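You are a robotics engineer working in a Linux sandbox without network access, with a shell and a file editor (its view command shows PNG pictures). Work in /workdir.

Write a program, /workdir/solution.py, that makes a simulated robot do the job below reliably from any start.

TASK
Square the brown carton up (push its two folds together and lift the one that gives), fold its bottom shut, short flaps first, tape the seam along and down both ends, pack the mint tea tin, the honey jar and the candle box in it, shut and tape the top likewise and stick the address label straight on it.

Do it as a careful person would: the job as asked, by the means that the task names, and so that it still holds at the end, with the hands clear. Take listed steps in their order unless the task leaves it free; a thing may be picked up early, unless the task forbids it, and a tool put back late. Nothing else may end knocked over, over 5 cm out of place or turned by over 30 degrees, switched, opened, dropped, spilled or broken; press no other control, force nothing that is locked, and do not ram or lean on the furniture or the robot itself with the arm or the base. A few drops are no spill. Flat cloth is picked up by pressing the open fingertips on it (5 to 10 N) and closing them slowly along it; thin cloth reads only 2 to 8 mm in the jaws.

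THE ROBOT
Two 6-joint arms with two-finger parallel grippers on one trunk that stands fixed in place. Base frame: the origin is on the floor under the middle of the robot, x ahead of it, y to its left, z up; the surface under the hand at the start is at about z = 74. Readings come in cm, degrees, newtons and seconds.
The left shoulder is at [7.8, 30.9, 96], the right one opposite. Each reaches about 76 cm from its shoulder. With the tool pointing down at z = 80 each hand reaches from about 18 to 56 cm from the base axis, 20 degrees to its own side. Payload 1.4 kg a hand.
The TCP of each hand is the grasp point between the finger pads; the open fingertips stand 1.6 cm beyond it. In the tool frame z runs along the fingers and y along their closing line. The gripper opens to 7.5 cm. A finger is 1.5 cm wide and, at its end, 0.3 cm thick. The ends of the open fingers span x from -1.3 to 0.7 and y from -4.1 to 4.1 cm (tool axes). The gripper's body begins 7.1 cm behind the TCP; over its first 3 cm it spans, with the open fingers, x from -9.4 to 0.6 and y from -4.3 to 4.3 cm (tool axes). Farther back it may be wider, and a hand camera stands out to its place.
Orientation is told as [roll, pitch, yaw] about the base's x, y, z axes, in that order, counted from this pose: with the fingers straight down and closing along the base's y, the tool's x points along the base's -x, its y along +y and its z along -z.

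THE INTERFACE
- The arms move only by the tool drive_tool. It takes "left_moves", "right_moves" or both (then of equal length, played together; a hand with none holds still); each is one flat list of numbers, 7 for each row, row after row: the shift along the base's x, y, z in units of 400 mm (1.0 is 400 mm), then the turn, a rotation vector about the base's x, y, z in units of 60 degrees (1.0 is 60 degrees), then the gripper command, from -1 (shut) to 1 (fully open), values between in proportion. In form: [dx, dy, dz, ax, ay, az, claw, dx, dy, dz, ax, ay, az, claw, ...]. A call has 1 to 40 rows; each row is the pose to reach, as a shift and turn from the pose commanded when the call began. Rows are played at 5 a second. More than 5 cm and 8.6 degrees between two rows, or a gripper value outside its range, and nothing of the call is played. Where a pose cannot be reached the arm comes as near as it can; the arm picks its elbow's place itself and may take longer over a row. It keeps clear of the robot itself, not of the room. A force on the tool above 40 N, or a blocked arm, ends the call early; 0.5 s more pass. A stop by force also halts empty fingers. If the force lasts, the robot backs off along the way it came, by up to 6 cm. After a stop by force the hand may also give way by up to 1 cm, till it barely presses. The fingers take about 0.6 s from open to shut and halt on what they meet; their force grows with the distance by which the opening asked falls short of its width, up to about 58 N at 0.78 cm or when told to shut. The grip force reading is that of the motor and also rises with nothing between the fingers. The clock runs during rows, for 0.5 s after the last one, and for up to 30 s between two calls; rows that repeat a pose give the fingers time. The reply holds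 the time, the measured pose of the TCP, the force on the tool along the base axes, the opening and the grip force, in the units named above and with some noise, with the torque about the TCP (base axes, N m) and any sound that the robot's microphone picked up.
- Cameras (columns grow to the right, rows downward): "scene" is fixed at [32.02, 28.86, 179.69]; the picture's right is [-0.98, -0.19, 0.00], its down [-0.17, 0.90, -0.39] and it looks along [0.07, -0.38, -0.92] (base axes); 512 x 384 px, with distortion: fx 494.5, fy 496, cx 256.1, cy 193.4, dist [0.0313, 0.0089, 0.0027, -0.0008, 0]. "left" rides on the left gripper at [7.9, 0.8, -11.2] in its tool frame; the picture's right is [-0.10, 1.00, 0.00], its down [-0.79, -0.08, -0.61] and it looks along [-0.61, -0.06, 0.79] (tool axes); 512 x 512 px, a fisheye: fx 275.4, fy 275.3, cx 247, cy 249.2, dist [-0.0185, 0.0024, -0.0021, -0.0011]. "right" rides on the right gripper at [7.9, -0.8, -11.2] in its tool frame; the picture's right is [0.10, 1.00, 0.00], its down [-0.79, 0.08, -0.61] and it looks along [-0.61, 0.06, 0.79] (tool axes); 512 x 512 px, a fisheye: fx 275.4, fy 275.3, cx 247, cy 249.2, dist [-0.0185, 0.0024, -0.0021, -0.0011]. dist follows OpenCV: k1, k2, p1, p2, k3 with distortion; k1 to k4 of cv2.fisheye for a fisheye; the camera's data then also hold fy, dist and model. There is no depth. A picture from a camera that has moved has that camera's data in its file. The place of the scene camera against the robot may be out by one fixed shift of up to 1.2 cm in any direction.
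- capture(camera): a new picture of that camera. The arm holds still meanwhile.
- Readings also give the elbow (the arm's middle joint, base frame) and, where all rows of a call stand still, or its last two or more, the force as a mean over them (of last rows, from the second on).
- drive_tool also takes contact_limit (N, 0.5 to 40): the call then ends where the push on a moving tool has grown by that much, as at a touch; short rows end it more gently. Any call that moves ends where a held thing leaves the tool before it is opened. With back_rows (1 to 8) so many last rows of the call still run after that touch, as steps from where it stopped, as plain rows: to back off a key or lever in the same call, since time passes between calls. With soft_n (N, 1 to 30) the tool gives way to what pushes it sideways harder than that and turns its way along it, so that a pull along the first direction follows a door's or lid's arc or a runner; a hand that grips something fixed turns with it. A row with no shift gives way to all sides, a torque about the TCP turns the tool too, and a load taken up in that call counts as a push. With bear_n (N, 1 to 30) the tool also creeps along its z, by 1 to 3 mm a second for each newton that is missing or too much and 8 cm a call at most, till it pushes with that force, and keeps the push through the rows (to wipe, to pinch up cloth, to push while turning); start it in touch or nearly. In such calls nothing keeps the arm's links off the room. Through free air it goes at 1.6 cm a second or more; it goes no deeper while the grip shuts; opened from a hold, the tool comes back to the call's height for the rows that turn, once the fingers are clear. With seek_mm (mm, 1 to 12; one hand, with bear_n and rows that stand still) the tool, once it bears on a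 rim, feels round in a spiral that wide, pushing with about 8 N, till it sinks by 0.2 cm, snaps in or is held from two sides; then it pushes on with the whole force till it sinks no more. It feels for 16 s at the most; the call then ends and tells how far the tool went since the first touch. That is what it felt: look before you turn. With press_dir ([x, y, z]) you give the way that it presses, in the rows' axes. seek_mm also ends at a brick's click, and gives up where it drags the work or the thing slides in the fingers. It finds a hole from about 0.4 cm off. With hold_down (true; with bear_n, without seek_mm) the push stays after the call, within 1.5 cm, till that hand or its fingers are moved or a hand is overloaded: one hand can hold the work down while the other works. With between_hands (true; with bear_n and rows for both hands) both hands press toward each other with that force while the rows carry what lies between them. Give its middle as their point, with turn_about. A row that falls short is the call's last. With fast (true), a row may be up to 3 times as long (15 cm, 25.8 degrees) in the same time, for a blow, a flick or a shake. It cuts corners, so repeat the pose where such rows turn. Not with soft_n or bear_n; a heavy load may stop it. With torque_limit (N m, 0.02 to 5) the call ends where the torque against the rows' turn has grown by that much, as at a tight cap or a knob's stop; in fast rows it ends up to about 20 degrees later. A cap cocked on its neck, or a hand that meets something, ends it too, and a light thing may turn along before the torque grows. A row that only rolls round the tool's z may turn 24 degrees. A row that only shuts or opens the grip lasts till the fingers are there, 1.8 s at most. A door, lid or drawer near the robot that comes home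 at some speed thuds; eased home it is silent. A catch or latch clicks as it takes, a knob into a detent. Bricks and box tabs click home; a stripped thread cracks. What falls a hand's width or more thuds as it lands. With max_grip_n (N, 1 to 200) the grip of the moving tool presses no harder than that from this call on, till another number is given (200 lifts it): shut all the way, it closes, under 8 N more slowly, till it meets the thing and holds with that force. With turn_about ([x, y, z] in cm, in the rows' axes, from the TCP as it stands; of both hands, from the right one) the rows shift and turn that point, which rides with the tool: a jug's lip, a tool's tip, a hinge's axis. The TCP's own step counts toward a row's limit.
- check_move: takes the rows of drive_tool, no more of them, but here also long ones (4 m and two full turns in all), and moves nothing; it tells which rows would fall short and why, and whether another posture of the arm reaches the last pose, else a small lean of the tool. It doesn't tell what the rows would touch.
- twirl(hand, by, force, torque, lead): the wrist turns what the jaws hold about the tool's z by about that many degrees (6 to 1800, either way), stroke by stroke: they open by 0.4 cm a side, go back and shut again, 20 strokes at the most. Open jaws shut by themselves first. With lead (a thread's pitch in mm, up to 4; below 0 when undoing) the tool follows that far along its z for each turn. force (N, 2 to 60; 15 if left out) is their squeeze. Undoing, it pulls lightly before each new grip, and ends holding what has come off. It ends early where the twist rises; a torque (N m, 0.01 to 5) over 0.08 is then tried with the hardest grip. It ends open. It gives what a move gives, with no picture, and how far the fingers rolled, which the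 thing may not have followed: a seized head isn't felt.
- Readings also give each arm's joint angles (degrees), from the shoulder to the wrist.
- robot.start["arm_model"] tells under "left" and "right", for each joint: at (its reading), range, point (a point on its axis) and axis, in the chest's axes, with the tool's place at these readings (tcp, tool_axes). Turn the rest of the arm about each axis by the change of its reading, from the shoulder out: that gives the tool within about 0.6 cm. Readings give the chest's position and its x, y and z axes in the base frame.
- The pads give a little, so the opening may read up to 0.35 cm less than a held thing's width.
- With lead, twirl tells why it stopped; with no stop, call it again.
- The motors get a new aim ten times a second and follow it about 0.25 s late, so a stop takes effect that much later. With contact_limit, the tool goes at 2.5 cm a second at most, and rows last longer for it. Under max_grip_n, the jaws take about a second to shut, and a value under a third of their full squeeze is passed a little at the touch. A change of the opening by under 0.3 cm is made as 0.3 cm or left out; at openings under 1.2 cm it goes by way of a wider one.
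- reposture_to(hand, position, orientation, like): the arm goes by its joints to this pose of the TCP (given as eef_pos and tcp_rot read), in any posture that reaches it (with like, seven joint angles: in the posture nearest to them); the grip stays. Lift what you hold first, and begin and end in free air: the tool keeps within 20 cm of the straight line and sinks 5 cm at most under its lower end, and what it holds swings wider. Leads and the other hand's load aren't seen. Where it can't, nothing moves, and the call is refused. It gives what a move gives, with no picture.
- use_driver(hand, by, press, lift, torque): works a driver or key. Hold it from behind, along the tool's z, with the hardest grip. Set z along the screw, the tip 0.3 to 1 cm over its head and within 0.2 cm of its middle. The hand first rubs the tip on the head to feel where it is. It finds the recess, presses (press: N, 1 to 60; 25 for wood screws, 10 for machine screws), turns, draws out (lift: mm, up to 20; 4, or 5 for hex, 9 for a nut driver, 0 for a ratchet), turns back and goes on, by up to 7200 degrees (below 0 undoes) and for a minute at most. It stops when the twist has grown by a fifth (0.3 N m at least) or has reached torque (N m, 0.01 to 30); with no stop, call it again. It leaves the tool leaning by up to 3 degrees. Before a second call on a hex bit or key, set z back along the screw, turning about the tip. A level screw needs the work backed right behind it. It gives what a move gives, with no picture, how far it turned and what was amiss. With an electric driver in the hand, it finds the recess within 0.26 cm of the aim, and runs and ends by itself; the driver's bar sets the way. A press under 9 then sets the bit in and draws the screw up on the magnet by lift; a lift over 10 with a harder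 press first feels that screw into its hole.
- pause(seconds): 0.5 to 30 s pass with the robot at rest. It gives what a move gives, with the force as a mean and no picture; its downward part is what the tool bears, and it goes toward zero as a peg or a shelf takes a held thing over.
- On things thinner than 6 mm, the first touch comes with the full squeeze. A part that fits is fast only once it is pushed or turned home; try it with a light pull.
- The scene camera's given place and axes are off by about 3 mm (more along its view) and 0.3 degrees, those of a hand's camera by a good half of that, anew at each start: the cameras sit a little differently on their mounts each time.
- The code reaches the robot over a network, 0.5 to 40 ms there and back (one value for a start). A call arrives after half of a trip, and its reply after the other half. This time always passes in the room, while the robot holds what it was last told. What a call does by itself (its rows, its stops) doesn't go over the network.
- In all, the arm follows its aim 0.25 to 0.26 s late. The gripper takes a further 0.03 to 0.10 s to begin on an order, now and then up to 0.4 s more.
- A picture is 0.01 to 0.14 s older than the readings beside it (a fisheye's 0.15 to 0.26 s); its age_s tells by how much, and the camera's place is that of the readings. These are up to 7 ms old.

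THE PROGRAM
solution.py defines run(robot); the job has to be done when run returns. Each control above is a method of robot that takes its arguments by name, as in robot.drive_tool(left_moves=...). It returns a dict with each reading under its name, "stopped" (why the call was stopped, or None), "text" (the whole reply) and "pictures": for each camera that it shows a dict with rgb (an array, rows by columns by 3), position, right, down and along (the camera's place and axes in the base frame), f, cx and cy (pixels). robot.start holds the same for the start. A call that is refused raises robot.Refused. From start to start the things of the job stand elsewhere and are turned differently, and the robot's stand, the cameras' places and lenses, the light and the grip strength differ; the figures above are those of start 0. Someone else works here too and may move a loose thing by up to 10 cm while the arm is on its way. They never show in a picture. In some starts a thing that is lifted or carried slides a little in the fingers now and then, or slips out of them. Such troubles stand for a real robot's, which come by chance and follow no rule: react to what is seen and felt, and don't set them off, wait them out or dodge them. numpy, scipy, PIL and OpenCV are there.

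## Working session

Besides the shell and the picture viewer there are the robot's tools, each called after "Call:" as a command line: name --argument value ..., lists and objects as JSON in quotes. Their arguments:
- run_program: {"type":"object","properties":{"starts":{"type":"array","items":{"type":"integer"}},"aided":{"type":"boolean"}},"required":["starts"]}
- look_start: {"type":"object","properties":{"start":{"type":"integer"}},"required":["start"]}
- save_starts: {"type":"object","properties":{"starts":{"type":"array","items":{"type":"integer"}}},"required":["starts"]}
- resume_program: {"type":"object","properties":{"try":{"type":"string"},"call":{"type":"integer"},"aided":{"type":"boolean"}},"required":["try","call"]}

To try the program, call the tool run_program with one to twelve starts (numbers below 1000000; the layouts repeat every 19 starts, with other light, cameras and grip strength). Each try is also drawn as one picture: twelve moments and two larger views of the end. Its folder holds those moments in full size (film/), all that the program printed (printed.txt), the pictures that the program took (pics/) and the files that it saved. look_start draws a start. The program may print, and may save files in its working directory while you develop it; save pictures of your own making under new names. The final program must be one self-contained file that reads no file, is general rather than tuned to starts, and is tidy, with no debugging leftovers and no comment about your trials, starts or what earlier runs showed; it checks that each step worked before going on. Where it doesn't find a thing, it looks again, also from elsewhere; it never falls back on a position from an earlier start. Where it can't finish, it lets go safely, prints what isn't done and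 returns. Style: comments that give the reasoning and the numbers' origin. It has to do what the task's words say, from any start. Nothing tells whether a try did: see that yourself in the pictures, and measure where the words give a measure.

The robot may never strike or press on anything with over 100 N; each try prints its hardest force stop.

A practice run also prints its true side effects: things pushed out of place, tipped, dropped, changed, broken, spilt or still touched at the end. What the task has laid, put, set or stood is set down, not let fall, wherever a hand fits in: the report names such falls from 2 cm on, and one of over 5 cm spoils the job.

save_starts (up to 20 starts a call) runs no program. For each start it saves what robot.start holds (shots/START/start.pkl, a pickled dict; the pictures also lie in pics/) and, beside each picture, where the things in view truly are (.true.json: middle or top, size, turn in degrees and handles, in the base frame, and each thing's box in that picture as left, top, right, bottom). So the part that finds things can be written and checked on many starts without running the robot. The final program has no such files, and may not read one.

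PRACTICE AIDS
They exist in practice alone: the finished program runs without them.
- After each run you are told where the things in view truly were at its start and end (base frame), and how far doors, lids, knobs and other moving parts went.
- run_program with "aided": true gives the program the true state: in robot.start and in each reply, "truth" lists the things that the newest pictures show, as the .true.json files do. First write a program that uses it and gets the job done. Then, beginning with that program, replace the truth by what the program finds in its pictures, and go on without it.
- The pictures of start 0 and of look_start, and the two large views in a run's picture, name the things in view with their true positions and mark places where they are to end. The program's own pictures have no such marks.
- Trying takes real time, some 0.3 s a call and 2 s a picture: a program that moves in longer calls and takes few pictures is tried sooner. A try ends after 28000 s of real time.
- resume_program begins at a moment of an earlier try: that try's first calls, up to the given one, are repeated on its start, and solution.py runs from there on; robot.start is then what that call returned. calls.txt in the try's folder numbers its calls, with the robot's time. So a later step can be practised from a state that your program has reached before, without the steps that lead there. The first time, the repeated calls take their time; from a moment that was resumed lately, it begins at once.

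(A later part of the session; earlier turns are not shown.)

```bash
cd /workdir; cat p/b_robot.py; cat p/n_run.py; cat s1.py
```

```text
# ---------------------------------------------------------------- arms

# The joints are springs. These stiffnesses (N m/rad) and the friction in Arm.lead are fitted to the difference
# between commanded and measured joint angles; the gears' give (degrees per N m) and play to the cameras' places.
STIFFNESS = vec(80, 80, 80, 10, 10, 10)
GIVE = vec(0, 0.045, 0.08, 0.53, 0.9, 0)
PLAY = vec(0.14, 0.04, 0, 0.04, 0.08, 0.17)
TRIM_LIMIT = vec(4, 4, 4, 12, 12, 8)      # degrees of extra lead, about 12 N at the fingertips
NO_FORCE = np.zeros(3)


class Arm:
    """One arm. Joint angles are always those that it reports; poses are where the tool truly is."""

    def __init__(self, name, reply):
        self.name, self.side = name, 1 if name == 'left' else -1
        self.offsets, self.shift = np.zeros(6), np.zeros(3)       # of the joints' zeros and of the whole arm
        self.eye_shift, self.eye_turn = np.zeros(3), np.eye(3)    # of the camera on its mount
        self.let_go()
        self.read(reply)
        self.rest()
        self.grip = self.gap

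    def let_go(self):
        self.cargo = None                 # what it carries, as it last stood, and the tool's pose in that thing's frame
        self.held = np.zeros((0, 4))      # balls (x, y, z, radius) that fill what it carries, in the tool frame
        self.load = (0, np.zeros(3))      # that thing's weight and centre of mass

    def read(self, reply):
        angles = Rotation.from_euler('xyz', reply[self.name + '_tcp_rot'], degrees=True)
        self.reading = vec(*reply[self.name + '_eef_pos']), angles.as_matrix() @ DOWN
        # Both are rounded, so their mean is finer than either. The third of the seven joints never moves.
        self.q = (inverse(self.side, *self.reading) + np.delete(reply[self.name + '_joint angles'], 2)) / 2
        self.gap = reply[self.name + '_finger_gap']

    def rest(self):
        """Takes the place where the arm stands as its aim, as the robot does after a stop."""
        self.command, self.aim = self.reading, self.q.copy()
        self.heading, self.trim = np.zeros(6), np.zeros(6)

    def true(self, q):
        return q + self.offsets + GIVE * weight_torques(q + self.offsets)

    def pose_at(self, q):
        p, R = forward(self.side, self.true(q))
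        return p + self.shift, R

    @property
    def pose(self):
        return self.pose_at(self.q)

    @property
    def goal(self):
        return self.pose_at(self.aim)

    @property
    def tip(self):
        p, R = self.pose
        return p + R @ TIP

    @property
    def lag(self):
        """How far the fingertips stand from their aim: the surest sign of contact on these soft arms."""
        p, R = self.goal
        return self.tip - p - R @ TIP

    def margin(self, q):
        """Degrees to the nearest joint limit, which binds the true and the reported angle, or to a stretched elbow."""
        low, high = q + np.minimum(self.offsets, 0), q + np.maximum(self.offsets, 0)
        return np.minimum(np.minimum(low - Q_MIN, Q_MAX - high).min(-1) - 1.5, low[..., 2] - 34)

    def solve(self, p, R):
        q = inverse(self.side, p - self.shift, R)
        q = q - GIVE * weight_torques(q) - self.offsets
        return q, self.margin(q)

    def lead(self, q, heading, push):
        """How far the command must lie beyond q for the arm to get there and push with this force (and torque)."""
        p, R, joints, axes = chain(self.side, q + self.offsets)

        def torques(point, force):
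            return vec(*[np.cross(point - joint, force) @ axis for joint, axis in zip(joints, axes)]) / 100

        wanted = torques(p, push[:3]) + torques(p + R @ self.load[1], Z * self.load[0])
        if len(push) == 6:
            wanted += np.array(axes) @ push[3:] / 100
        # Friction grows with the weight that a joint bears.
        borne = weight_torques(q + self.offsets)
        friction = vec(0.3, 0.25, 0.3, 0.5, 0.58, 0.55) + vec(0, 0.11, 0.11, 0.4, 1.2, 0) * abs(borne)
        return np.degrees(wanted / STIFFNESS) + heading * friction + vec(0, 0, -0.2, 0, 0, 0) + self.trim


class Rig:
    """The robot's controls in terms of true poses and of forces."""

    def __init__(self, robot):
        self.robot = robot
        self.left, self.right = self.arms = Arm('left', robot.start), Arm('right', robot.start)
        self.scene_shift, self.scene_turn = np.zeros(3), np.eye(3)
        self.heard = ''

    def other(self, arm):
        return self.right if arm is self.left else self.left

    def capture(self, name):
        return Camera(name, self.robot.capture(camera=name)['pictures'][name], self)

    def play(self, rows, **options):
        """Runs {arm: [(joint angles, force), ...]}, all lists equally long."""
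        commands = {}
        for arm, own in rows.items():
            before, heading, commands[arm] = arm.aim, arm.heading, []
            for q, push in own:
                # Friction turns round as soon as a joint has gone a tenth of a degree the other way.
                heading = np.clip(heading + (q - before) / 0.1, -1, 1)
                ahead = np.clip(q + arm.lead(q, heading, push), Q_MIN + 0.3, Q_MAX - 0.3)
                commands[arm].append((forward(arm.side, ahead), q, heading))
                before = q
        # The lead may stretch a row beyond the 5 cm and 8.6 degrees that are allowed.
        sequence, last = [], {arm: arm.command for arm in rows}
        for row in zip(*commands.values()):
            row = dict(zip(rows, row))
            count = max(steps_between(last[arm], row[arm][0], 4.9, 8.4) for arm in rows)
            parts = {arm: between(last[arm], row[arm][0], count) for arm in rows}
            sequence += [{arm: (parts[arm][i], *row[arm][1:]) for arm in rows} for i in range(count)]
            last = {arm: row[arm][0] for arm in rows}
        while sequence:
            # A call has up to 40 rows. Its turns count from its start, and would flip round at 180 degrees.
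            turns = [max(norm(rotvec(row[arm][0][1] @ arm.command[1].T)) for arm in rows) for row in sequence[:40]]
            count = next((i for i, turn in enumerate(turns) if turn > 165), 40)
            self.drive(sequence[:count], options)
            sequence = sequence[count:]

    def drive(self, part, options):
        moves = {}
        for arm in part[0]:
            p0, R0 = arm.command
            poses = [row[arm][0] for row in part]
            moves[arm.name + '_moves'] = [float(v) for p, R in poses
                                          for v in (*(p - p0) / 40, *rotvec(R @ R0.T) / 60, arm.grip / 3.75 - 1)]
        try:
            # A row that falls short would leave the commanded pose unknown, so the robot is asked first.
            answer = self.robot.check_move(**moves)['text']
            if 'fall short' in answer:
                raise Unreachable(answer)
            reply = self.robot.drive_tool(**moves, **options)
        except self.robot.Refused as refusal:
            raise Stopped(str(refusal))
        for arm in self.arms:
            arm.read(reply)
        lines = reply['text'].split('\n')
        self.heard = ' '.join(line for line in lines if line.startswith('heard'))
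        why = reply['stopped'] or ' '.join(line for line in lines if 'out of reach' in line)
        for arm in part[0]:
            arm.command, arm.aim, arm.heading = part[-1][arm]
            if why:
                arm.rest()
        if why:
            raise Stopped(why)

    def follow(self, paths, step=1.0, hold=0, steer=(), **options):
        """Takes each arm in {arm: [(position, rotation[, force]), ...]} through its poses, in straight lines.

        Arms in steer make up for their lag every third row, and so overcome a resistance that isn't known.
        """
        rows, last = {arm: [] for arm in paths}, {arm: arm.goal for arm in paths}
        for poses in zip(*paths.values()):
            count = max(steps_between(last[arm], pose, step, min(3 * step + 1.5, 7)) for arm, pose in zip(paths, poses))
            for arm, pose in zip(paths, poses):
                for p, R in between(last[arm], pose, count):
                    q, margin = arm.solve(p, R)
                    if margin < -1:
                        raise Trouble(f'the {arm.name} arm cannot reach {p.round()}')
                    rows[arm].append((q, pose[2] if len(pose) > 2 else NO_FORCE))
                last[arm] = pose
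        rows = {arm: own + own[-1:] * hold for arm, own in rows.items()}
        total = len(next(iter(rows.values())))
        chunk = 3 if steer else total
        for i in range(0, total, chunk):
            self.play({arm: own[i:i + chunk] for arm, own in rows.items()}, **options)
            for arm in steer:
                if norm(arm.lag) > 3:
                    raise Trouble(f'the {arm.name} hand is held up')
                arm.trim = np.clip(arm.trim + 0.8 * (arm.aim - arm.q), -TRIM_LIMIT, TRIM_LIMIT)

    def move(self, arm, *poses, **options):
        self.follow({arm: poses}, **options)

    def shift(self, arm, by, **options):
        p, R = arm.goal
        self.move(arm, (p + by, R), **options)

    def settle(self, arm):
        """Works off the few millimetres by which an arm comes to rest beside its aim."""
        for _ in range(3):
            if norm(arm.lag) < 0.15:
                break
            arm.trim = np.clip(arm.trim + 0.8 * (arm.aim - arm.q), -TRIM_LIMIT, TRIM_LIMIT)
            self.move(arm, arm.goal, hold=1)

    def jaws(self, arm, gap, **options):
        arm.grip = float(np.clip(gap, 0, 7.5))
        self.move(arm, arm.goal, hold=6 if gap == 0 else 3, **options)


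# ---------------------------------------------------------------- cameras

# What the shut gripper covers of its own camera's picture, and the fisheye's image circle.
GRIPPER_OUTLINE = np.array([(245, 200), (272, 243), (316, 298), (330, 335), (388, 338), (388, 422), (338, 457), (338, 512),
                            (156, 512), (156, 457), (104, 422), (104, 338), (162, 335), (176, 295), (218, 243)])
HAND_MASK = cv2.fillPoly(cv2.circle(np.zeros((512, 512), np.uint8), (247, 249), 292, 255, -1), [GRIPPER_OUTLINE], 0)


class Camera:
    """One picture with the lens and the place that it was taken from."""

    def __init__(self, name, data, rig):
        self.name, self.rgb = name, data['rgb']
        self.focal, self.centre = vec(data['f'], data.get('fy', data['f'])), vec(data['cx'], data['cy'])
        self.lens, self.fisheye = vec(*data.get('dist', [0] * 5)), data.get('model') == 'fisheye'
        u, _, vt = np.linalg.svd(np.column_stack([data['right'], data['down'], data['along']]))
        self.given = vec(*data['position']), u @ vt
        self.postures = {arm.name: (arm.q - PLAY * arm.heading, arm.gap) for arm in rig.arms}
        self.mask = HAND_MASK if self.fisheye else np.full(self.rgb.shape[:2], 255, np.uint8)
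        for arm in rig.arms:
            if arm.name == name:
                p, R = arm.reading
                self.given = (self.given[0] - p) @ R, R.T @ self.given[1]
        self.place(rig)

    def place(self, rig):
        """Sets the camera's true pose from the rig's calibration."""
        if self.name == 'scene':
            self.p, self.R = self.given[0] + rig.scene_shift, rig.scene_turn @ self.given[1]
        else:
            arm = getattr(rig, self.name)
            p, R = arm.pose_at(self.postures[self.name][0])
            self.p, self.R = p + R @ (self.given[0] + arm.eye_shift), R @ arm.eye_turn @ self.given[1]

    def distort(self, x, y):
        k = self.lens
        r2 = x * x + y * y
        gain = 1 + r2 * (k[0] + r2 * (k[1] + r2 * k[4]))
        return np.stack([x * gain + 2 * k[2] * x * y + k[3] * (r2 + 2 * x * x), y * gain + k[2] * (r2 + 2 * y * y) + 2 * k[3] * x * y], -1)

    def stretch(self, angle):
        k, a2 = self.lens, angle * angle
        return 1 + a2 * (k[0] + a2 * (k[1] + a2 * (k[2] + a2 * k[3])))

    def project(self, points):
        c = (points - self.p) @ self.R
        if self.fisheye:
            r = np.hypot(c[..., 0], c[..., 1]) + 1e-9
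            angle = np.minimum(np.arctan2(r, c[..., 2]), 1.4)
            return c[..., :2] * (angle * self.stretch(angle) / r)[..., None] * self.focal + self.centre
        depth = np.maximum(c[..., 2], 1)
        return self.distort(np.clip(c[..., 0] / depth, -2, 2), np.clip(c[..., 1] / depth, -2, 2)) * self.focal + self.centre

    def rays(self, pixels):
        """Unit vectors toward these pixels, in the camera's axes."""
        seen = (pixels - self.centre) / self.focal
        if self.fisheye:
            r = angle = norm(seen) + 1e-9
            for _ in range(6):
                angle = r / self.stretch(angle)
            return np.c_[seen * (np.sin(angle) / r)[:, None], np.cos(angle)]
        ideal = seen
        for _ in range(6):
            ideal = ideal + seen - self.distort(*ideal.T)
        return unit(np.c_[ideal, np.ones(len(ideal))])
# ---------------------------------------------------------------- the job

def bottom_place(bench):
    # There has to be room for the carton to be sheared both ways, and behind it for a hand and for it to be tipped over.
    room = [grid([-15, 15], [-5, 5], [3, 20]), grid([-11, -4, 4, 11], [14], [0.1]), grid([-11, -4, 4, 11], [19], [13])]
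    return work_place(bench, Carton(0, 0, 0), balls(np.vstack(room), 2))


def packing_place(bench):
    # The left hand can reach straight down only near its shoulder. The flaps are spread, but must leave it a way to the goods.
    room = [rectangle(0, 0, 0, LENGTH, WIDTH, 4), rectangle(0, 0, 8, LENGTH + 6, WIDTH + 6, 4)]
    return bench.best_place(Carton(0, 0, 0, under=90), (37, -13, -56), (1.5, 2, 4), balls(np.vstack(room)[:, 0], 3),
                            lambda places: 2 * np.maximum(norm(places[:, :2] - ARM_BASES[1][0][:2]) - 54, 0) ** 2)


def top_place(bench):
    room = rectangle(0, 0, 15, LENGTH + 8, WIDTH + 8, 4)[:, 0]
    return work_place(bench, Carton(0, 0, 0, under=90), balls(room, 4))


def square_up(bench):
    open_carton(bench)
    stand_up(bench, bottom_place(bench))
    set_square(bench)


def fold_short_bottom_flaps(bench):
    """They are bent far into the carton, so that they stay level and the long ones can pass over them."""
    bend_until(bench, SHORT, 156, lambda angles: angles >= 87)
    return carry(bench, bottom_place(bench), [bench.left])


def fold_bottom(bench):
    if bench.carton.lying:
        square_up(bench)
    fold_shut(bench, fold_short_bottom_flaps)


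def tape_bottom(bench):
    slide(bench, bottom_place(bench), 1.4 - bench.failures / 8)
    tape_seam(bench)


def turn_over(bench):
    if not bench.carton.under:
        slide(bench, bottom_place(bench))
        tip_over(bench)
    stand_up(bench, packing_place(bench))


def open_top(bench):
    spread_flaps(bench)
    stand_up(bench, packing_place(bench))


def fold_top(bench):
    # From here on the fingers bear on the flaps over the goods, and need not keep clear of those.
    bench.note(replace(bench.carton, contents=()))
    fold_shut(bench, fold_short_top_flaps)


def tape_top(bench):
    slide(bench, top_place(bench), 1.4 - bench.failures / 8)
    tape_seam(bench)


def put_gun_back(bench):
    move_gun(bench, bench.homes[GUN.name])


STEPS = {'make room beside the carton': lambda bench: lay_gun_aside(bench, flat_place(bench)),
         'open the carton': open_carton,
         'square it up': square_up,
         'fold its bottom': fold_bottom,
         'tape its bottom': tape_bottom,
         'turn it over': turn_over,
         'spread its top flaps': open_top,
         **{f'pack the {good.name}': lambda bench, name=good.name: pack(bench, name, packing_place(bench)) for good in GOODS},
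         'fold the top': fold_top,
         'tape the top': tape_top,
         'lay the label on': lay_label,
         'press the label down': press_label}


def survey(robot):
    """Calibrates the arms and finds all things. If one is missing, it looks again from other sides."""
    rig = Rig(robot)
    cameras = calibration_views(rig)
    fit_rig(rig, cameras)
    for way in (Z, Z - 0.4 * X, Z + 0.4 * Y):
        bench = Bench(rig)
        try:
            cameras += bench.survey_pictures(way)
            bench.find_all(cameras)
            return bench
        except Trouble as trouble:
            print('  !! SURVEY', trouble)  # DEV
            last = trouble
    raise last


def attempt(bench, step):
    """Runs a step. Each step starts from what it sees, so after a failure it can be run again."""
    for bench.failures in range(5):
        try:
            if bench.failures:
                withdraw(bench)
            if bench.doubts:
                bench.settle_doubt(skew=8)
            if bench.failures and not bench.carton.lying and not bench.carton.taped:
                inspect(bench, LONG + SHORT, *bench.rig.arms)
            return step(bench)
        except Trouble as trouble:
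            print('  !! RETRY', trouble, [f.name for f in traceback.extract_tb(trouble.__traceback__)][1:])  # DEV
            last = trouble
    with suppress(Trouble):
        withdraw(bench)
    raise last


def run(robot):
    try:
        bench = survey(robot)
    except Trouble as trouble:
        print(f'Nothing is done: {trouble}.')
        return
    # The gun goes back even if the parcel could not be finished.
    for steps in STEPS, {'put the tape gun back': put_gun_back}:
        for number, step in enumerate(steps.values()):
            try:
                attempt(bench, step)
            except Trouble as trouble:
                print(f'Not done: {", ".join(list(steps)[number:])}. Reason: {trouble}.')
                break
    with suppress(Trouble):
        withdraw(bench)
DSTEPS = dict(zip('aside open square bottom tape over spread tin jar candles top tape2 label press back'.split(), [*STEPS.values(), put_gun_back]))
def dev_steps(bench, first, last='back'):
    names = list(DSTEPS)
    for k in names[names.index(first):names.index(last) + 1]: attempt(bench, DSTEPS[k]); mark(bench, k)
    if last == 'back': withdraw(bench)
def dev_main(robot):
    bench = dev_survey(robot); mark(bench, 'survey'); dev_steps(bench, 'aside')
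```

```bash
cd /workdir; cat p/g_bench.py p/h_gun.py; cat sk.sh ph.sh lr.sh sm.sh
```

```text
# ---------------------------------------------------------------- the bench: what is known about the table

class Bench:
    """The robot with what it has seen of the table."""

    def __init__(self, rig):
        self.rig, self.left, self.right = rig, rig.left, rig.right
        self.things = {}         # by name, all that stands on the table
        self.homes = {}          # the same as it was first seen
        self.gun_place = None    # where the tape gun lies between its uses
        self.doubts = []         # how else the carton may stand, while a step is under way
        self.failures = 0        # of the step that is under way
        self.views = []          # the latest look
        self.bare = None         # for each square cm, the distance to the table's edge or to something unknown

    @property
    def carton(self):
        return self.things['carton']

    def note(self, thing):
        self.things[thing.name] = thing
        return thing

    def others(self, *names):
        return [thing for thing in self.things.values() if thing.name not in names]

    def space(self, *without):
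        return Space(BODY + [TABLE_TOP] + boxes_of(self.others(*without)))

    def bare_at(self, points):
        x, y = np.clip(np.round(points[..., :2] - (10, -90)).astype(int), 0, (69, 139)).T
        return self.bare[x, y].T

    def view(self, arm, target, space, way=None, distance=36.0):
        """A hand camera's picture of the target, if possible from this direction."""
        rig = self.rig
        space = space.beside(rig.other(arm))
        blockers = link_boxes(-arm.side, rig.other(arm).q, 0) + BODY

        def poses(x):
            sight = rz(x[:, 0]) @ ry(90 + x[:, 1])
            # The fingers cover the picture's lower half; what lies 12 degrees off the tool's axis is in the clear.
            R = sight @ rz(x[:, 2]) @ ry(12)
            eye = target - sight[..., 2] * x[:, 3:]
            return eye - R @ (EYE * (1, arm.side, 1)), R, eye

        def cost(x):
            p, R, eye = poses(x)
            q = arm.solve(p, R)[0]
            wish = ((x[:, 3] - distance) / 6) ** 2 + (norm(q - arm.aim) / 120) ** 2
            wish += 12 * (1 - unit(eye - target) @ (Z if way is None else unit(way)))
            line = target + np.linspace(0.2, 1, 6)[:, None, None] * (eye - target)
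            return posture_cost(arm, p, R, arm.grip, space, wish + 5 * (box_distance(line, blockers).min(0) < 4), room=4, keep=120)

        x, least = search(cost, (-180, 25, -180, 0.7 * distance), (180, 90, 180, 1.4 * distance), 2500, 3)
        if least > 200:
            raise Trouble(f'the {arm.name} camera cannot be brought to bear')
        p, R, _ = poses(x[None])
        travel(rig, arm, (p[0], R[0]), space, hold=3)
        return rig.capture(arm.name)

    def look(self, model, *arms, aim=False, least=0.25, **more):
        """Finds a thing that should be where the model has it, but may have been moved by a hand's breadth.

        The first pictures are taken from where the arms stand, unless aim is set. more: other fields to fit.
        """
        doubts, others = [guess for guess in self.doubts if guess.name == model.name], self.others(model.name)
        for way, turn in ((Z + 0.5 * Y, 30), (Z - 0.5 * X, 60), (Z + 0.5 * X, 90)):
            space = self.space(model.name).plus(boxes_of([model, *doubts]))
            cameras = [self.view(arm, model.at(), space, way * (1, arm.side, 1)) if aim else self.rig.capture(arm.name) for arm in arms]
            self.views = [View(camera, self.rig) for camera in cameras + [self.rig.capture('scene')]]
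            found, score = locate(self.views, model, 0, 8, others, **more)
            fits = [locate(self.views, model, 12, turn, others, **more)]
            fits += [locate(self.views, guess, 12, turn, others, skew=min(guess.skew / 4, 12)) for guess in doubts]
            moved, better = max(fits, key=lambda fit: fit[1])
            if better > score + 0.05:
                found, score = moved, better
            report(self, model, found, score, fits)  # DEV
            if score > least:
                self.doubts = [] if doubts else self.doubts
                return self.note(found)
            aim = True
        raise Trouble(f'the {model.name} is not to be seen')

    def settle_doubt(self, **more):
        """Looks whether the carton has come to stand as was hoped, or is still as it was."""
        hoped, self.doubts = self.doubts[0], [self.carton]
        self.note(hoped)
        return self.look(hoped, *self.rig.arms, aim=True, **more)

    def approach(self, name, poses, gap, **more):
        """Brings the hands to poses(thing), {arm: pose}, and sees from there where the thing is now."""
        for _ in range(4):
            thing = self.things[name]
            planned = poses(thing)
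            bring(self.rig, planned, self.space(), gap, hold=3)
            seen = self.look(thing, *planned, **more)
            there = all(norm(arm.goal[0] - pose[0]) < 0.1 for arm, pose in planned.items())
            if there and norm(seen.at() - thing.at()) < 1.5 and abs(seen.yaw - thing.yaw) < 9:
                return seen
        raise Trouble(f'the {name} does not stay where it is')

    def best_place(self, thing, wish, give, room, extra=lambda places: 0):
        """The thing at the place (x, y, yaw) that comes nearest to the wish and leaves it room.

        give: by how much each may miss the wish at a cost of 1. room: balls, in the thing's frame and with their height
        above the table, that have to be free; those on the table also have to lie on its bare top.
        """
        boxes = BODY + boxes_of(self.others(thing.name))

        def cost(places):
            points = point_of(*places.T[:2], TABLE)[:, None] + room[:, :3] @ rz(-places[:, 2])
            lack = np.maximum(room[:, 3] - box_distance(points, boxes), 0).max(1)
            off = np.maximum(1 - self.bare_at(points[:, room[:, 2] == 0]) / 2, 0).mean(1)
            return norm((places - wish) / give) ** 2 + 9 * lack ** 2 + 40 * off + extra(places)

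        (x, y, yaw), least = search(cost, vec(*wish) - 4 * vec(*give), vec(*wish) + 4 * vec(*give), 1500, 4)
        print('  place', thing.name, fmt((x, y, yaw)), 'cost %.1f' % least)  # DEV
        return replace(thing, x=x, y=y, yaw=yaw)

    def survey_pictures(self, way):
        """Pictures of each arm's side of the table, from this direction."""
        cameras = []
        for arm, targets in ((self.left, ((36, 16), (42, -8))), (self.right, ((40, -26), (38, -54)))):
            cameras += [self.view(arm, vec(*target, TABLE + 3), UNSEEN, way, 42) for target in targets]
            park(self.rig, arm, UNSEEN)
        return cameras

    def find_all(self, cameras):
        """Finds everything, in the parts of the table that the arms can work in. The last four cameras look from above."""
        rig, views = self.rig, [View(camera, self.rig) for camera in cameras]

        def find(model, where, far, turn, least=0.3, **more):
            guess = replace(model, **dict(zip(('x', 'y', 'yaw'), where)))
            region = guess.at() + grid([-1, 0, 1], [-1, 0, 1], [0]) * far * 0.7
            # Each part of the region is searched in the views that show it best.
            quality = np.array([view.sees(region, []) * unit(view.camera.p - region)[:, 2] / norm(view.camera.p - region) for view in views])
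            found = locate([views[i] for i in np.unique(np.argsort(-quality, 0)[:2])], guess, far, turn, self.others(model.name), **more)[0]
            found, score = locate(views, found, 0, min(turn, 10), self.others(model.name), **more)
            if score < least:
                raise Trouble(f'the {model.name} is not to be seen')
            return self.note(found)

        # Matching pictures with one another leaves the height of the whole open by a centimetre or two; the label settles it.
        label = find(LABEL, (50, 14, 0), 24, 50, z=2)
        drop = Z * (label.z - TABLE)
        rig.scene_shift, rig.left.shift, rig.right.shift = rig.scene_shift - drop, rig.left.shift - drop, rig.right.shift - drop
        for camera in cameras:
            camera.place(rig)
        self.note(replace(label, z=TABLE))
        find(LEAFLET, (60, -17, 0), 20, 20)
        find(GUN, (40, -54, 0), 22, 50)
        find(Carton(0, 0, 0, FLAT, lying=1), (38, -24, -95), 20, 40, least=0.2)
        candles, tin = find(CANDLES, (36, 16, 0), 26, 90), find(TIN, (36, 16, 0), 26, 45)
        middle, row = (candles.at() + tin.at()) / 2, candles.at() - tin.at()
        jar = find(JAR, (*middle[:2], 0), 12, 0, least=0.25)
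        # The tray's rim hardly shows against the table, but the goods stand in a row along its middle.
        find(TRAY, (jar.x, jar.y, math.degrees(math.atan2(row[1], row[0]))), 0, 5, least=0)
        self.map_table(views)
        self.homes = dict(self.things)

    def map_table(self, views):
        """Bare table is what looks like wood from some side, or lies under a known thing."""
        cells = grid(range(10, 80), range(-90, 50), [TABLE]).reshape(70, 140, 3)
        wood = np.sort([view.tint_match(cells, 0)[0] for view in views], 0)[-2] > 0.55
        known = box_distance(cells + Z, boxes_of(self.others('carton'))) < 2.5
        bare = cv2.morphologyEx(np.uint8((wood | known) & (cells[..., 0] > 16)), cv2.MORPH_CLOSE, np.ones((3, 3)))
        self.bare = cv2.distanceTransform(np.pad(bare, 1), cv2.DIST_L2, 3)[1:-1, 1:-1]
# ---------------------------------------------------------------- carrying things

def in_hand(filling, g, G):
    """A thing's balls in the frame of a tool that has this pose in the thing's."""
    return np.c_[(filling[:, :3] - g) @ G, filling[:, 3]]


def pick_up(bench, arm, name, grip, gaps, squeeze, filling, load):
    """Lifts a thing. grip(thing): the tool's pose in its frame. gaps: of the open jaws and with the thing between them.

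    filling: balls that fill it. load: its weight and its centre of mass. Both are in its frame.
    """
    rig, plan = bench.rig, []

    def hover(thing):
        plan[:] = g, G = grip(thing)
        return {arm: (thing.at(*g) + 7.5 * Z, thing.R @ G)}

    thing = bench.approach(name, hover, gap=gaps[0])
    g, G = plan
    rig.move(arm, (thing.at(*g) + 3 * Z, thing.R @ G), step=1.5)
    rig.settle(arm)
    rig.shift(arm, -3 * Z, step=0.8, hold=1)
    rig.jaws(arm, 0, max_grip_n=squeeze)
    if abs(arm.gap - gaps[1]) > 0.4:
        raise Trouble(f'the fingers missed the {name}')
    arm.cargo = bench.things.pop(name), g, G
    arm.held, arm.load = in_hand(filling, g, G), (load[0], (load[1] - g) @ G)
    rig.shift(arm, 6 * Z, step=1.5)


def set_down(bench, arm, place=None):
    """Sets what the hand carries on the table: at this place, or where it came from."""
    rig, (thing, g, G) = bench.rig, arm.cargo
    place = place or thing
    travel(rig, arm, (place.at(*g) + 4 * Z, place.R @ G), bench.space())
    rig.settle(arm)
    rig.shift(arm, -4 * Z, step=0.8, hold=1)
    arm.let_go()
    bench.note(place)
    rig.jaws(arm, max(6, arm.gap + 1.5))
    rig.shift(arm, 8 * Z, step=2, hold=2)
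    return bench.look(place, arm)


def withdraw(bench):
    """Ends whatever the hands were at: they put back what they carry, let go of the carton and go to their sides."""
    rig = bench.rig
    for arm in rig.arms:
        arm.trim = np.zeros(6)
        if arm.cargo:
            rig.jaws(arm, 0)
        if arm.cargo and arm.gap < 1:
            # It has slipped out, and will be looked for under the hand.
            (thing, g, G), (p, R) = arm.cargo, arm.pose
            x, y, _ = p - R @ G.T @ g
            bench.note(replace(thing, x=x, y=y, yaw=thing.yaw + rotvec(R @ G.T @ thing.R.T)[2]))
            arm.let_go()
        elif not arm.cargo and arm.grip == 0 and arm.gap > 0.15:
            rig.jaws(arm, max(3.5, arm.gap + 1.5))
    for arm in rig.arms * 2:
        with suppress(Stopped):       # if one arm is in the other's way, that one gets free at its second turn
            back_off(rig, arm, bench.space(), 4)
    for arm in sorted(rig.arms, key=lambda arm: bool(arm.cargo)):
        if arm.cargo:
            set_down(bench, arm)
        park(rig, arm, bench.space().plus(boxes_of(bench.doubts)))


# ---------------------------------------------------------------- the tape gun

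# In the gun's frame: where its handle is gripped, its roller, and its centre of mass (from the torque that it causes).
HANDLE, ROLLER, GUN_MASS, GUN_WEIGHT = vec(-5.5, -1.7, 2.5), vec(14, -4.9, 2.9), vec(3, 0.3, 2.6), 4.2
HANDLE_WIDTH = 2.17
GUN_BALLS = np.vstack([balls(ring(3.65, 1.05, 2.9, 2.8, 8)[:, 0], 2.7), balls(grid([-14, -11, -8], [-1.65], [2.9]), 1.6),
                       balls(grid([10], [-2], [1.6, 4.2]), 1.5), balls(grid([14], [-4.9], [1.4, 4.4]), 1.2)])
# Only with the hand's camera toward the roller does the wrist have the range for a whole seam. As the gun lies at first,
# the wrist cannot turn that far, so it is first laid aside at another angle with the plain grip.
# The work grips go by the angle of the flaps underneath: once they are shut, the carton is lower and the hand has to lean more.
# It then grips nearer to the handle's end, which its body would meet.
PLAIN_GRIP = HANDLE, ry(-18) @ DOWN
WORK_GRIPS = {0: (HANDLE, ry(-20) @ rz(180) @ DOWN), 90: (HANDLE + (-2, 0, 0.6), ry(-32) @ rz(180) @ DOWN)}


def take_gun(bench, grip):
    pick_up(bench, bench.right, GUN.name, grip, (6, HANDLE_WIDTH), 200, GUN_BALLS, (GUN_WEIGHT, GUN_MASS))


def move_gun(bench, place):
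    """Lays the gun at this place, with a grip as near to the plain one as the arm can take both here and there."""
    arm = bench.right

    def there(gun, slack):
        return max(norm(gun.at() - place.at()), abs(wrap(gun.yaw - place.yaw)) / 3) < slack

    def grip(gun):
        aside, lean, flip = np.vstack([grid(range(-40, 41, 5), (-18, -30, -42), [0]), grid(range(-40, 41, 5), (-18, -4, 10), [180])]).T
        g, G = HANDLE + 0.03 * abs(aside)[:, None] * Z, rx(aside) @ ry(lean) @ rz(flip) @ DOWN
        margins = [arm.solve(now.placed(g) + up * Z, now.R @ G)[1] for now in (gun, place) for up in (0, 8)]
        best = np.argmin(strain(np.min(margins, 0)) + abs(aside) + abs(lean + 18) / 6 + flip / 90)
        return g[best], G[best]

    if not there(bench.things[GUN.name], 2):
        take_gun(bench, grip)
        if not there(set_down(bench, arm, place), 3.5):
            raise Trouble('the tape gun has not come to its place')


def lay_gun_aside(bench, flat):
    """Lays the gun out of the way of the flat carton's next place, and so that it can be taken up for work."""
    arm, gun = bench.right, bench.homes[GUN.name]
    room = np.vstack([GUN_BALLS + (0, 0, 0, 2), GUN_BALLS * (1, 1, 0, 0)])

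    def awkward(places):
        guns = replace(gun, x=places[:, 0], y=places[:, 1], yaw=places[:, 2])
        margins = [arm.solve(guns.at(*g) + up * Z, guns.R @ G)[1] for g, G in (PLAIN_GRIP, *WORK_GRIPS.values()) for up in (0, 8)]
        near = box_distance(guns.placed(GUN_BALLS[:, :3]), flat.boxes()[:4]) - GUN_BALLS[:, 3]
        return 3 * strain(np.min(margins, 0)) + 2 * np.maximum(8 - near.min(1), 0) ** 2

    bench.gun_place = bench.best_place(gun, (gun.x, min(gun.y, -58), gun.yaw + 15), (5, 5, 20), room, awkward)
    move_gun(bench, bench.gun_place)
#!/bin/bash
# sk.sh RUN START [nth stroke]: one stroke, compactly
awk -v k=${3:-1} '/hold the carton for/{h++} h>=2*k-1&&h<=2*k{ if(/^\[/){c=$(NF-4)" "$(NF-3)" "$(NF-1); if($2=="l")print $1,"left",$3,$4,$5,"e",$7,$8,$9,c} else if(/^</){print $0,c} else print; if(/RETRY|MARK/)exit}' runs/$(printf %03d $1)_start$2/out.txt | sed 's/      m/ m/g; s/hold the carton for the tape gun//; s/a rip[a-z ,]*/rip /; s/a snap[a-z ,]*/SNAP /' | cut -c1-${W:-125}
#!/bin/bash
# ph.sh RUN START FROMMARK TOMARK [nth]: the log between two marks
awk -v a="MARK $3 " -v b="MARK $4 " -v n=${5:-1} 'index($0,a)||(a=="MARK - "&&NR==1){on=1} on{ if(/^\[/){if(k++%n==0)print} else print} on&&index($0,b){exit}' runs/$(printf %03d $1)_start$2/out.txt | sed -E 's/      m/ m/g; s/ F -?[0-9]+ -?[0-9]+ -?[0-9]+//g; s/[lr]b=9[0-9] //g; s/th=8[789] //; s/ t90//; s/ (79.0|86.4) y/ y/; s/\| true.*//; s/-0\.0/0/g; s/ 0\.0/ 0/g' | cut -c1-${W:-150}
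#!/bin/bash
# lr.sh RUN START FROMCALL TOCALL [STEP]: the log between two calls
awk -v a=$3 -v b=$4 -v s=${5:-1} '/^\[[0-9]+\]/{n=substr($1,2,length($1)-2)+0; k++; if (k%s && !/!!/) next} n>=a && n<=b' runs/$(printf %03d $1)_start$2/out.txt | sed -E "$([ -z "$M" ] && echo 's/      m -?[0-9]+ c -?[0-9.]+//g;') s/ F -?[0-9]+ -?[0-9]+ -?[0-9]+/$([ -n "$F" ] && echo '&')/g" | cut -c1-${W:-180}
#!/bin/bash
# sm.sh RUN [STARTS]: marks and retries
r=$(printf %03d $1); shift
for d in $(ls -d runs/${r}_start* | sort -V); do s=${d##*start}; if [ $# -gt 0 ] && [[ ! " $* " =~ " $s " ]]; then continue; fi
echo "== $s: $(grep -a "^MARK" $d/out.txt | awk '{printf "%s:%s ", $2, $4}')"
awk '/^\[[0-9]+\]/{n=$1} /^MARK/{m=$2} /RETRY|Error|^NOT DONE/{print "   ", m, n, substr($0, 1, 250)}' $d/out.txt | sed 's/  !! RETRY//; s/hand out of reach, approached as far as the arm can//' | head -${H:-8}
done
```

```bash
cd /workdir; cat p/z_dev.py; python3 st.py 111
```

```text
# ---------------------------------------------------------------- DEV ONLY
import re, pickle, sys, time, contextlib, traceback, os
np.set_printoptions(precision=1, suppress=True, linewidth=200)
class Dev:
    n = 0; truth = {}; fresh = {}; pics = []; calls = 0; reply = {'text': ''}
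def note_truth(reply):
    Dev.fresh = {t['name'].replace('brown carton ', ''): t for t in reply.get('truth', [])}; Dev.truth.update(Dev.fresh)
def fmt(v, d=1): return ' '.join(f'{x:.{d}f}' for x in v)
def flaps_text():
    T = Dev.fresh; sh = lambda k: ''.join(w[0].upper() if w == 'back' else w[0] for w in k.split()[:2])
    out = [f"{sh(k)}={t['now']:.0f}" for k, t in sorted(T.items(), key=lambda k: k[0].split()[1:]) if 'now' in t and 'flap' in k and abs(t['now']) > 1.5 and not ('bottom' in k and abs(t['now'] - 90) < 0.5)]
    for k in ('left wall', 'right wall', 'back wall'):
        if k in T: out.append('th=%.0f' % (T[k]['now'] if k[0] != 'b' else 180 - T[k]['now'])); break
    if 'brown carton' in T: t = T['brown carton']; out.append(f"{fmt(t['centre'])} y{t['yaw']:.0f} t{t['tilt']}")
    return ' '.join(out)
class Spy:
    def __init__(s, robot): Dev.last = robot.start; s.r = robot; s.start = robot.start; s.Refused = robot.Refused; note_truth(robot.start)
    def __getattr__(s, k):
        def call(**kw):
            r = getattr(s.r, k)(**kw); Dev.n += 1
            if k != 'check_move': note_truth(r); Dev.reply = r
            if k == 'drive_tool': Dev.last = r
            return r
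        return call
_drive, _capture = Rig.drive, Rig.capture
def drive(self, part, options):
    try: _drive(self, part, options)
    except Unreachable as e: Dev.reply = dict(Dev.last, text='', stopped='UNREACHABLE ' + re.sub(r'(, \d+)+|; another.*', '', str(e))); raise
    finally:
        extra = [l for l in Dev.reply['text'].split('\n') if not l.startswith(('clock', 'left_', 'right_', 'chest', 'left joints', 'right joints'))]
        print(f'[{Dev.n}]', ' | '.join(f"{a.name[0]} {fmt(a.goal[0] + a.goal[1] @ TIP)} e {fmt(a.lag)} F {fmt(Dev.reply[a.name + '_force'], 0)}" + (f' gap {a.gap}' if abs(a.gap - a.grip) > 0.15 else '') for a in part[0]), '|', flaps_text(), *(['!!', Dev.reply['stopped'], *extra] if extra or Dev.reply['stopped'] else []))
def capture(self, name):
    c = _capture(self, name); c.truth = dict(Dev.truth); c.fresh = set(Dev.fresh); c.n = Dev.n; Dev.pics.append(c); return c
Rig.drive, Rig.capture = drive, capture
class Pickler(pickle.Pickler):
    def persistent_id(s, o):
        if isinstance(o, Spy): return 'robot'
        if isinstance(o, type) and o.__name__ in globals() and globals()[o.__name__] is o and o.__module__ == __name__: return 'class:' + o.__name__
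def save(obj, path):
    with open(path, 'wb') as f: Pickler(f).dump(obj)
def load(path, robot=None):
    with open(path, 'rb') as f:
        u = pickle.Unpickler(f); u.persistent_load = lambda k: robot if k == 'robot' else globals()[k[6:]]; return u.load()
def resume(robot, pattern):
    import glob
    def off(f):
        b = load(f, robot)[0]; return sum(norm(a.reading[0] - robot.start[a.name + '_eef_pos']) for a in b.rig.arms)
    f = min(glob.glob('/workdir/runs/' + pattern), key=off); print('RESUME', f, off(f)); bench, Dev.n, Dev.truth = load(f, robot); Dev.start = int(re.search(r'start(\d+)', f)[1])
    if not hasattr(bench, 'gun_place'): bench.gun_place = bench.things['tape gun']
    return bench
TRUE = {'mint tea tin': ('mint tea tin', 0, 90), 'honey jar': ('honey jar', 0, 1e-3), 'candle box': ('candle box', 0, 180), 'tray': ('gift tray', 0, 180), 'label': ('address label', 90, 360), 'label on the carton': ('address label', 90, 180), 'tape gun': ('red tape gun', 0, 360)}
def true_carton(T):
    for a, b in (('left wall', 'right wall'), ('brown carton', 'back wall')):
        if a in T and b in T and 'brown carton' in T: return (vec(*T[a]['centre']) + T[b]['centre']) / 2, T['brown carton']['yaw']
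def error_of(t, T):
    if t.name == 'carton':
        c = true_carton(T)
        if c: return vec(*(t.at() - c[0]), wrap(t.yaw - c[1], 180))
    elif t.name in TRUE and TRUE[t.name][0] in T:
        k, dy, period = TRUE[t.name]; return vec(t.x - T[k]['centre'][0], t.y - T[k]['centre'][1], 0, wrap(t.yaw - T[k]['yaw'] - dy, period))
def report(bench, model, found, score, fits):
    e = error_of(found, Dev.truth); g = getattr(bench, 'gauge', 0)
    print('  LOOK', found.name, fmt((found.x, found.y, found.yaw)), ('skew %.0f' % found.skew if found.name == 'carton' else ''), 'moved', fmt((found.x - model.x, found.y - model.y, found.yaw - model.yaw)), 'score %.2f' % score, *['(%.2f)' % f[1] for f in fits[1:]], 'err', '?' if e is None else fmt(e - g))
    for c in Dev.pics[-len(bench.views):]: c.found = found
def mark(bench, name):
    views, bench.views = bench.views, []; save((bench, Dev.n, Dev.truth), f'state_{name}.pkl'); bench.views = views
    print('MARK', name, 'call', Dev.n, 'cpu %.0f' % time.process_time(), 'clock', Dev.reply.get('clock') if isinstance(Dev.reply, dict) else '')
def dev_survey(robot):
    bench = survey(robot)
    E = {k: error_of(t, Dev.truth) for k, t in bench.things.items()}; E = {k: e for k, e in E.items() if e is not None}
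    bench.gauge = np.median(list(E.values()), 0) * (1, 1, 0, 0) if E else 0
    print('gauge', bench.gauge, *[f'| {k[:3]} {fmt(e - bench.gauge)}' for k, e in E.items()])
    return bench
def run(robot):
    t = time.time()
    with open('out.txt', 'w', buffering=1) as f, contextlib.redirect_stdout(f):
        try: dev_main(Spy(robot))
        except Exception: traceback.print_exc(file=f); sys.stderr.write('EXC\n')
    for c in Dev.pics: c.rgb = c.mask = None
    save(Dev.pics, 'pics.pkl'); print('wall', round(time.time() - t), 'cpu', round(time.process_time()))
def true_roller(bench):
    T = Dev.fresh; g = T.get('red tape gun'); c = bench.carton
    pair = next(((a, b) for a, b in (('left wall', 'right wall'), ('brown carton', 'back wall')) if a in T and b in T), None)
    if g is None or 'brown carton' not in T: return None
    R = rz(c.yaw + wrap(T['brown carton']['yaw'] - c.yaw, 180))
    if pair: mid = (vec(*T[pair[0]]['centre']) + T[pair[1]]['centre']) / 2
    else: d = vec(*T['brown carton']['centre']); s = np.sign((c.at() - d) @ R[:, 1]); mid = d + R @ vec(0.35, 7.63 * s, 0)
    G = bench.right.pose[1] @ WORK_GRIPS[c.under][1].T; a = unit(vec(*g['centre']) - g['handles'][0]); b = G @ unit(vec(9.36, 1.75, 0))
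    return (vec(*g['centre']) + turned(np.degrees(np.cross(b, a))) @ G @ vec(14, -4.9, 0) - mid) @ R
def show_roller(stroke, want, press, pull):
    bench = stroke.bench; t = true_roller(bench); G = bench.carton.R.T @ bench.right.pose[1] @ WORK_GRIPS[bench.carton.under][1].T
    h = ' '.join(l[7:] for l in Dev.reply['text'].split('\n') if l.startswith('heard'))
    print(f'<{Dev.n}>', fmt(want[::2]), 'F', fmt((press, pull)), '| is', fmt(stroke.roller), 'L%.0f' % np.degrees(np.arctan2(-G[2, 0], G[0, 0])), 'a%.1f' % stroke.aside, '| T', '?' if t is None else fmt(t), h)
_play = Rig.play
def trace(rows=3, every=0, cams=('scene',)):
    """plays in short calls, with pictures"""
    def play(self, all_rows, **o):
        n = len(next(iter(all_rows.values())))
        if not rows or len(all_rows) < Dev.trace_arms: return _play(self, all_rows, **o)
        for k, i in enumerate(range(0, n, rows)):
            _play(self, {a: own[i:i + rows] for a, own in all_rows.items()}, **o)
            if every and k % every == 0:
                for c in cams: self.capture(c)
    Rig.play = play
Dev.trace_arms = 2
lateral T-is: sight, right end, seam>0, seam -1..-6, seam<-8, left air, left press | true v min max on left | first press w | snaps at
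111/24   0.5   0.3   0.6   1.1   1.1   1.1   1.5 | 1.1 1.5 | 3.6 | (-13 1.8 -0.9 L53)
111/24   0.1   0.0  -0.2  -0.2  -0.2  -0.6  -0.7 | -1.3 -0.8 | 2.5 | (13 0.2 0.8 L122) (-13 -0.8 0.0 L36)
111/27   0.2  -0.0   0.3   0.5   0.6   0.5   1.1 | 0.4 1.2 | 3.3 | (-13 1.5 -1.0 L53)
111/27   0.0   0.1   0.3   0.5   0.5   0.4   0.6 | 0.3 0.7 | 3.5 | (13 0.2 0.2 L125) (-13 0.6 -0.6 L34) (-13 1.5 -0.9 L54)
111/29   0.3   0.3   0.3   0.3   0.1   0.3   0.8 | 0.3 1.0 | 3.5 | (-13 1.9 -0.9 L54)
111/29   0.2   0.3   0.1   0.0  -0.2   0.1   0.5 | 0.1 0.6 | 3.4 | (13 0.6 1.7 L123) (-13 0.5 -0.7 L33) (-13 1.3 -1.2 L53)
111/30   0.3   0.1   0.2   0.3   0.2   0.6   0.9 | 0.5 0.9 | 3.9 | (-13 1.1 -0.9 L53)
111/30   0.2   0.2  -0.0  -0.1  -0.2   0.2   0.6 | 0.1 0.8 | 3.5 | (13 0.8 1.7 L123) (-13 0.4 -0.4 L33) (-13 1.2 -1.1 L53)
111/31   0.0   0.1   0.3   1.0   0.9   1.1   1.4 | 0.9 1.4 | 3.6 | (-13 2.0 -1.1 L53)
111/31   0.3   0.3   0.3   0.4   0.3   0.4   0.6 | 0.3 0.8 | 3.5 | (13 0.7 1.6 L123) (-13 0.5 -0.8 L34) (-13 1.5 -0.9 L54)
111/37   0.3   0.1   0.4   0.2  -0.4  -1.1  -1.2 | -1.4 -1.1 | 4.6 | (-13 -1.4 2.3 L32) (-13 0.1 -0.6 L54)
111/37   0.2  -1.4   0.1     -     -     -     - | |
```

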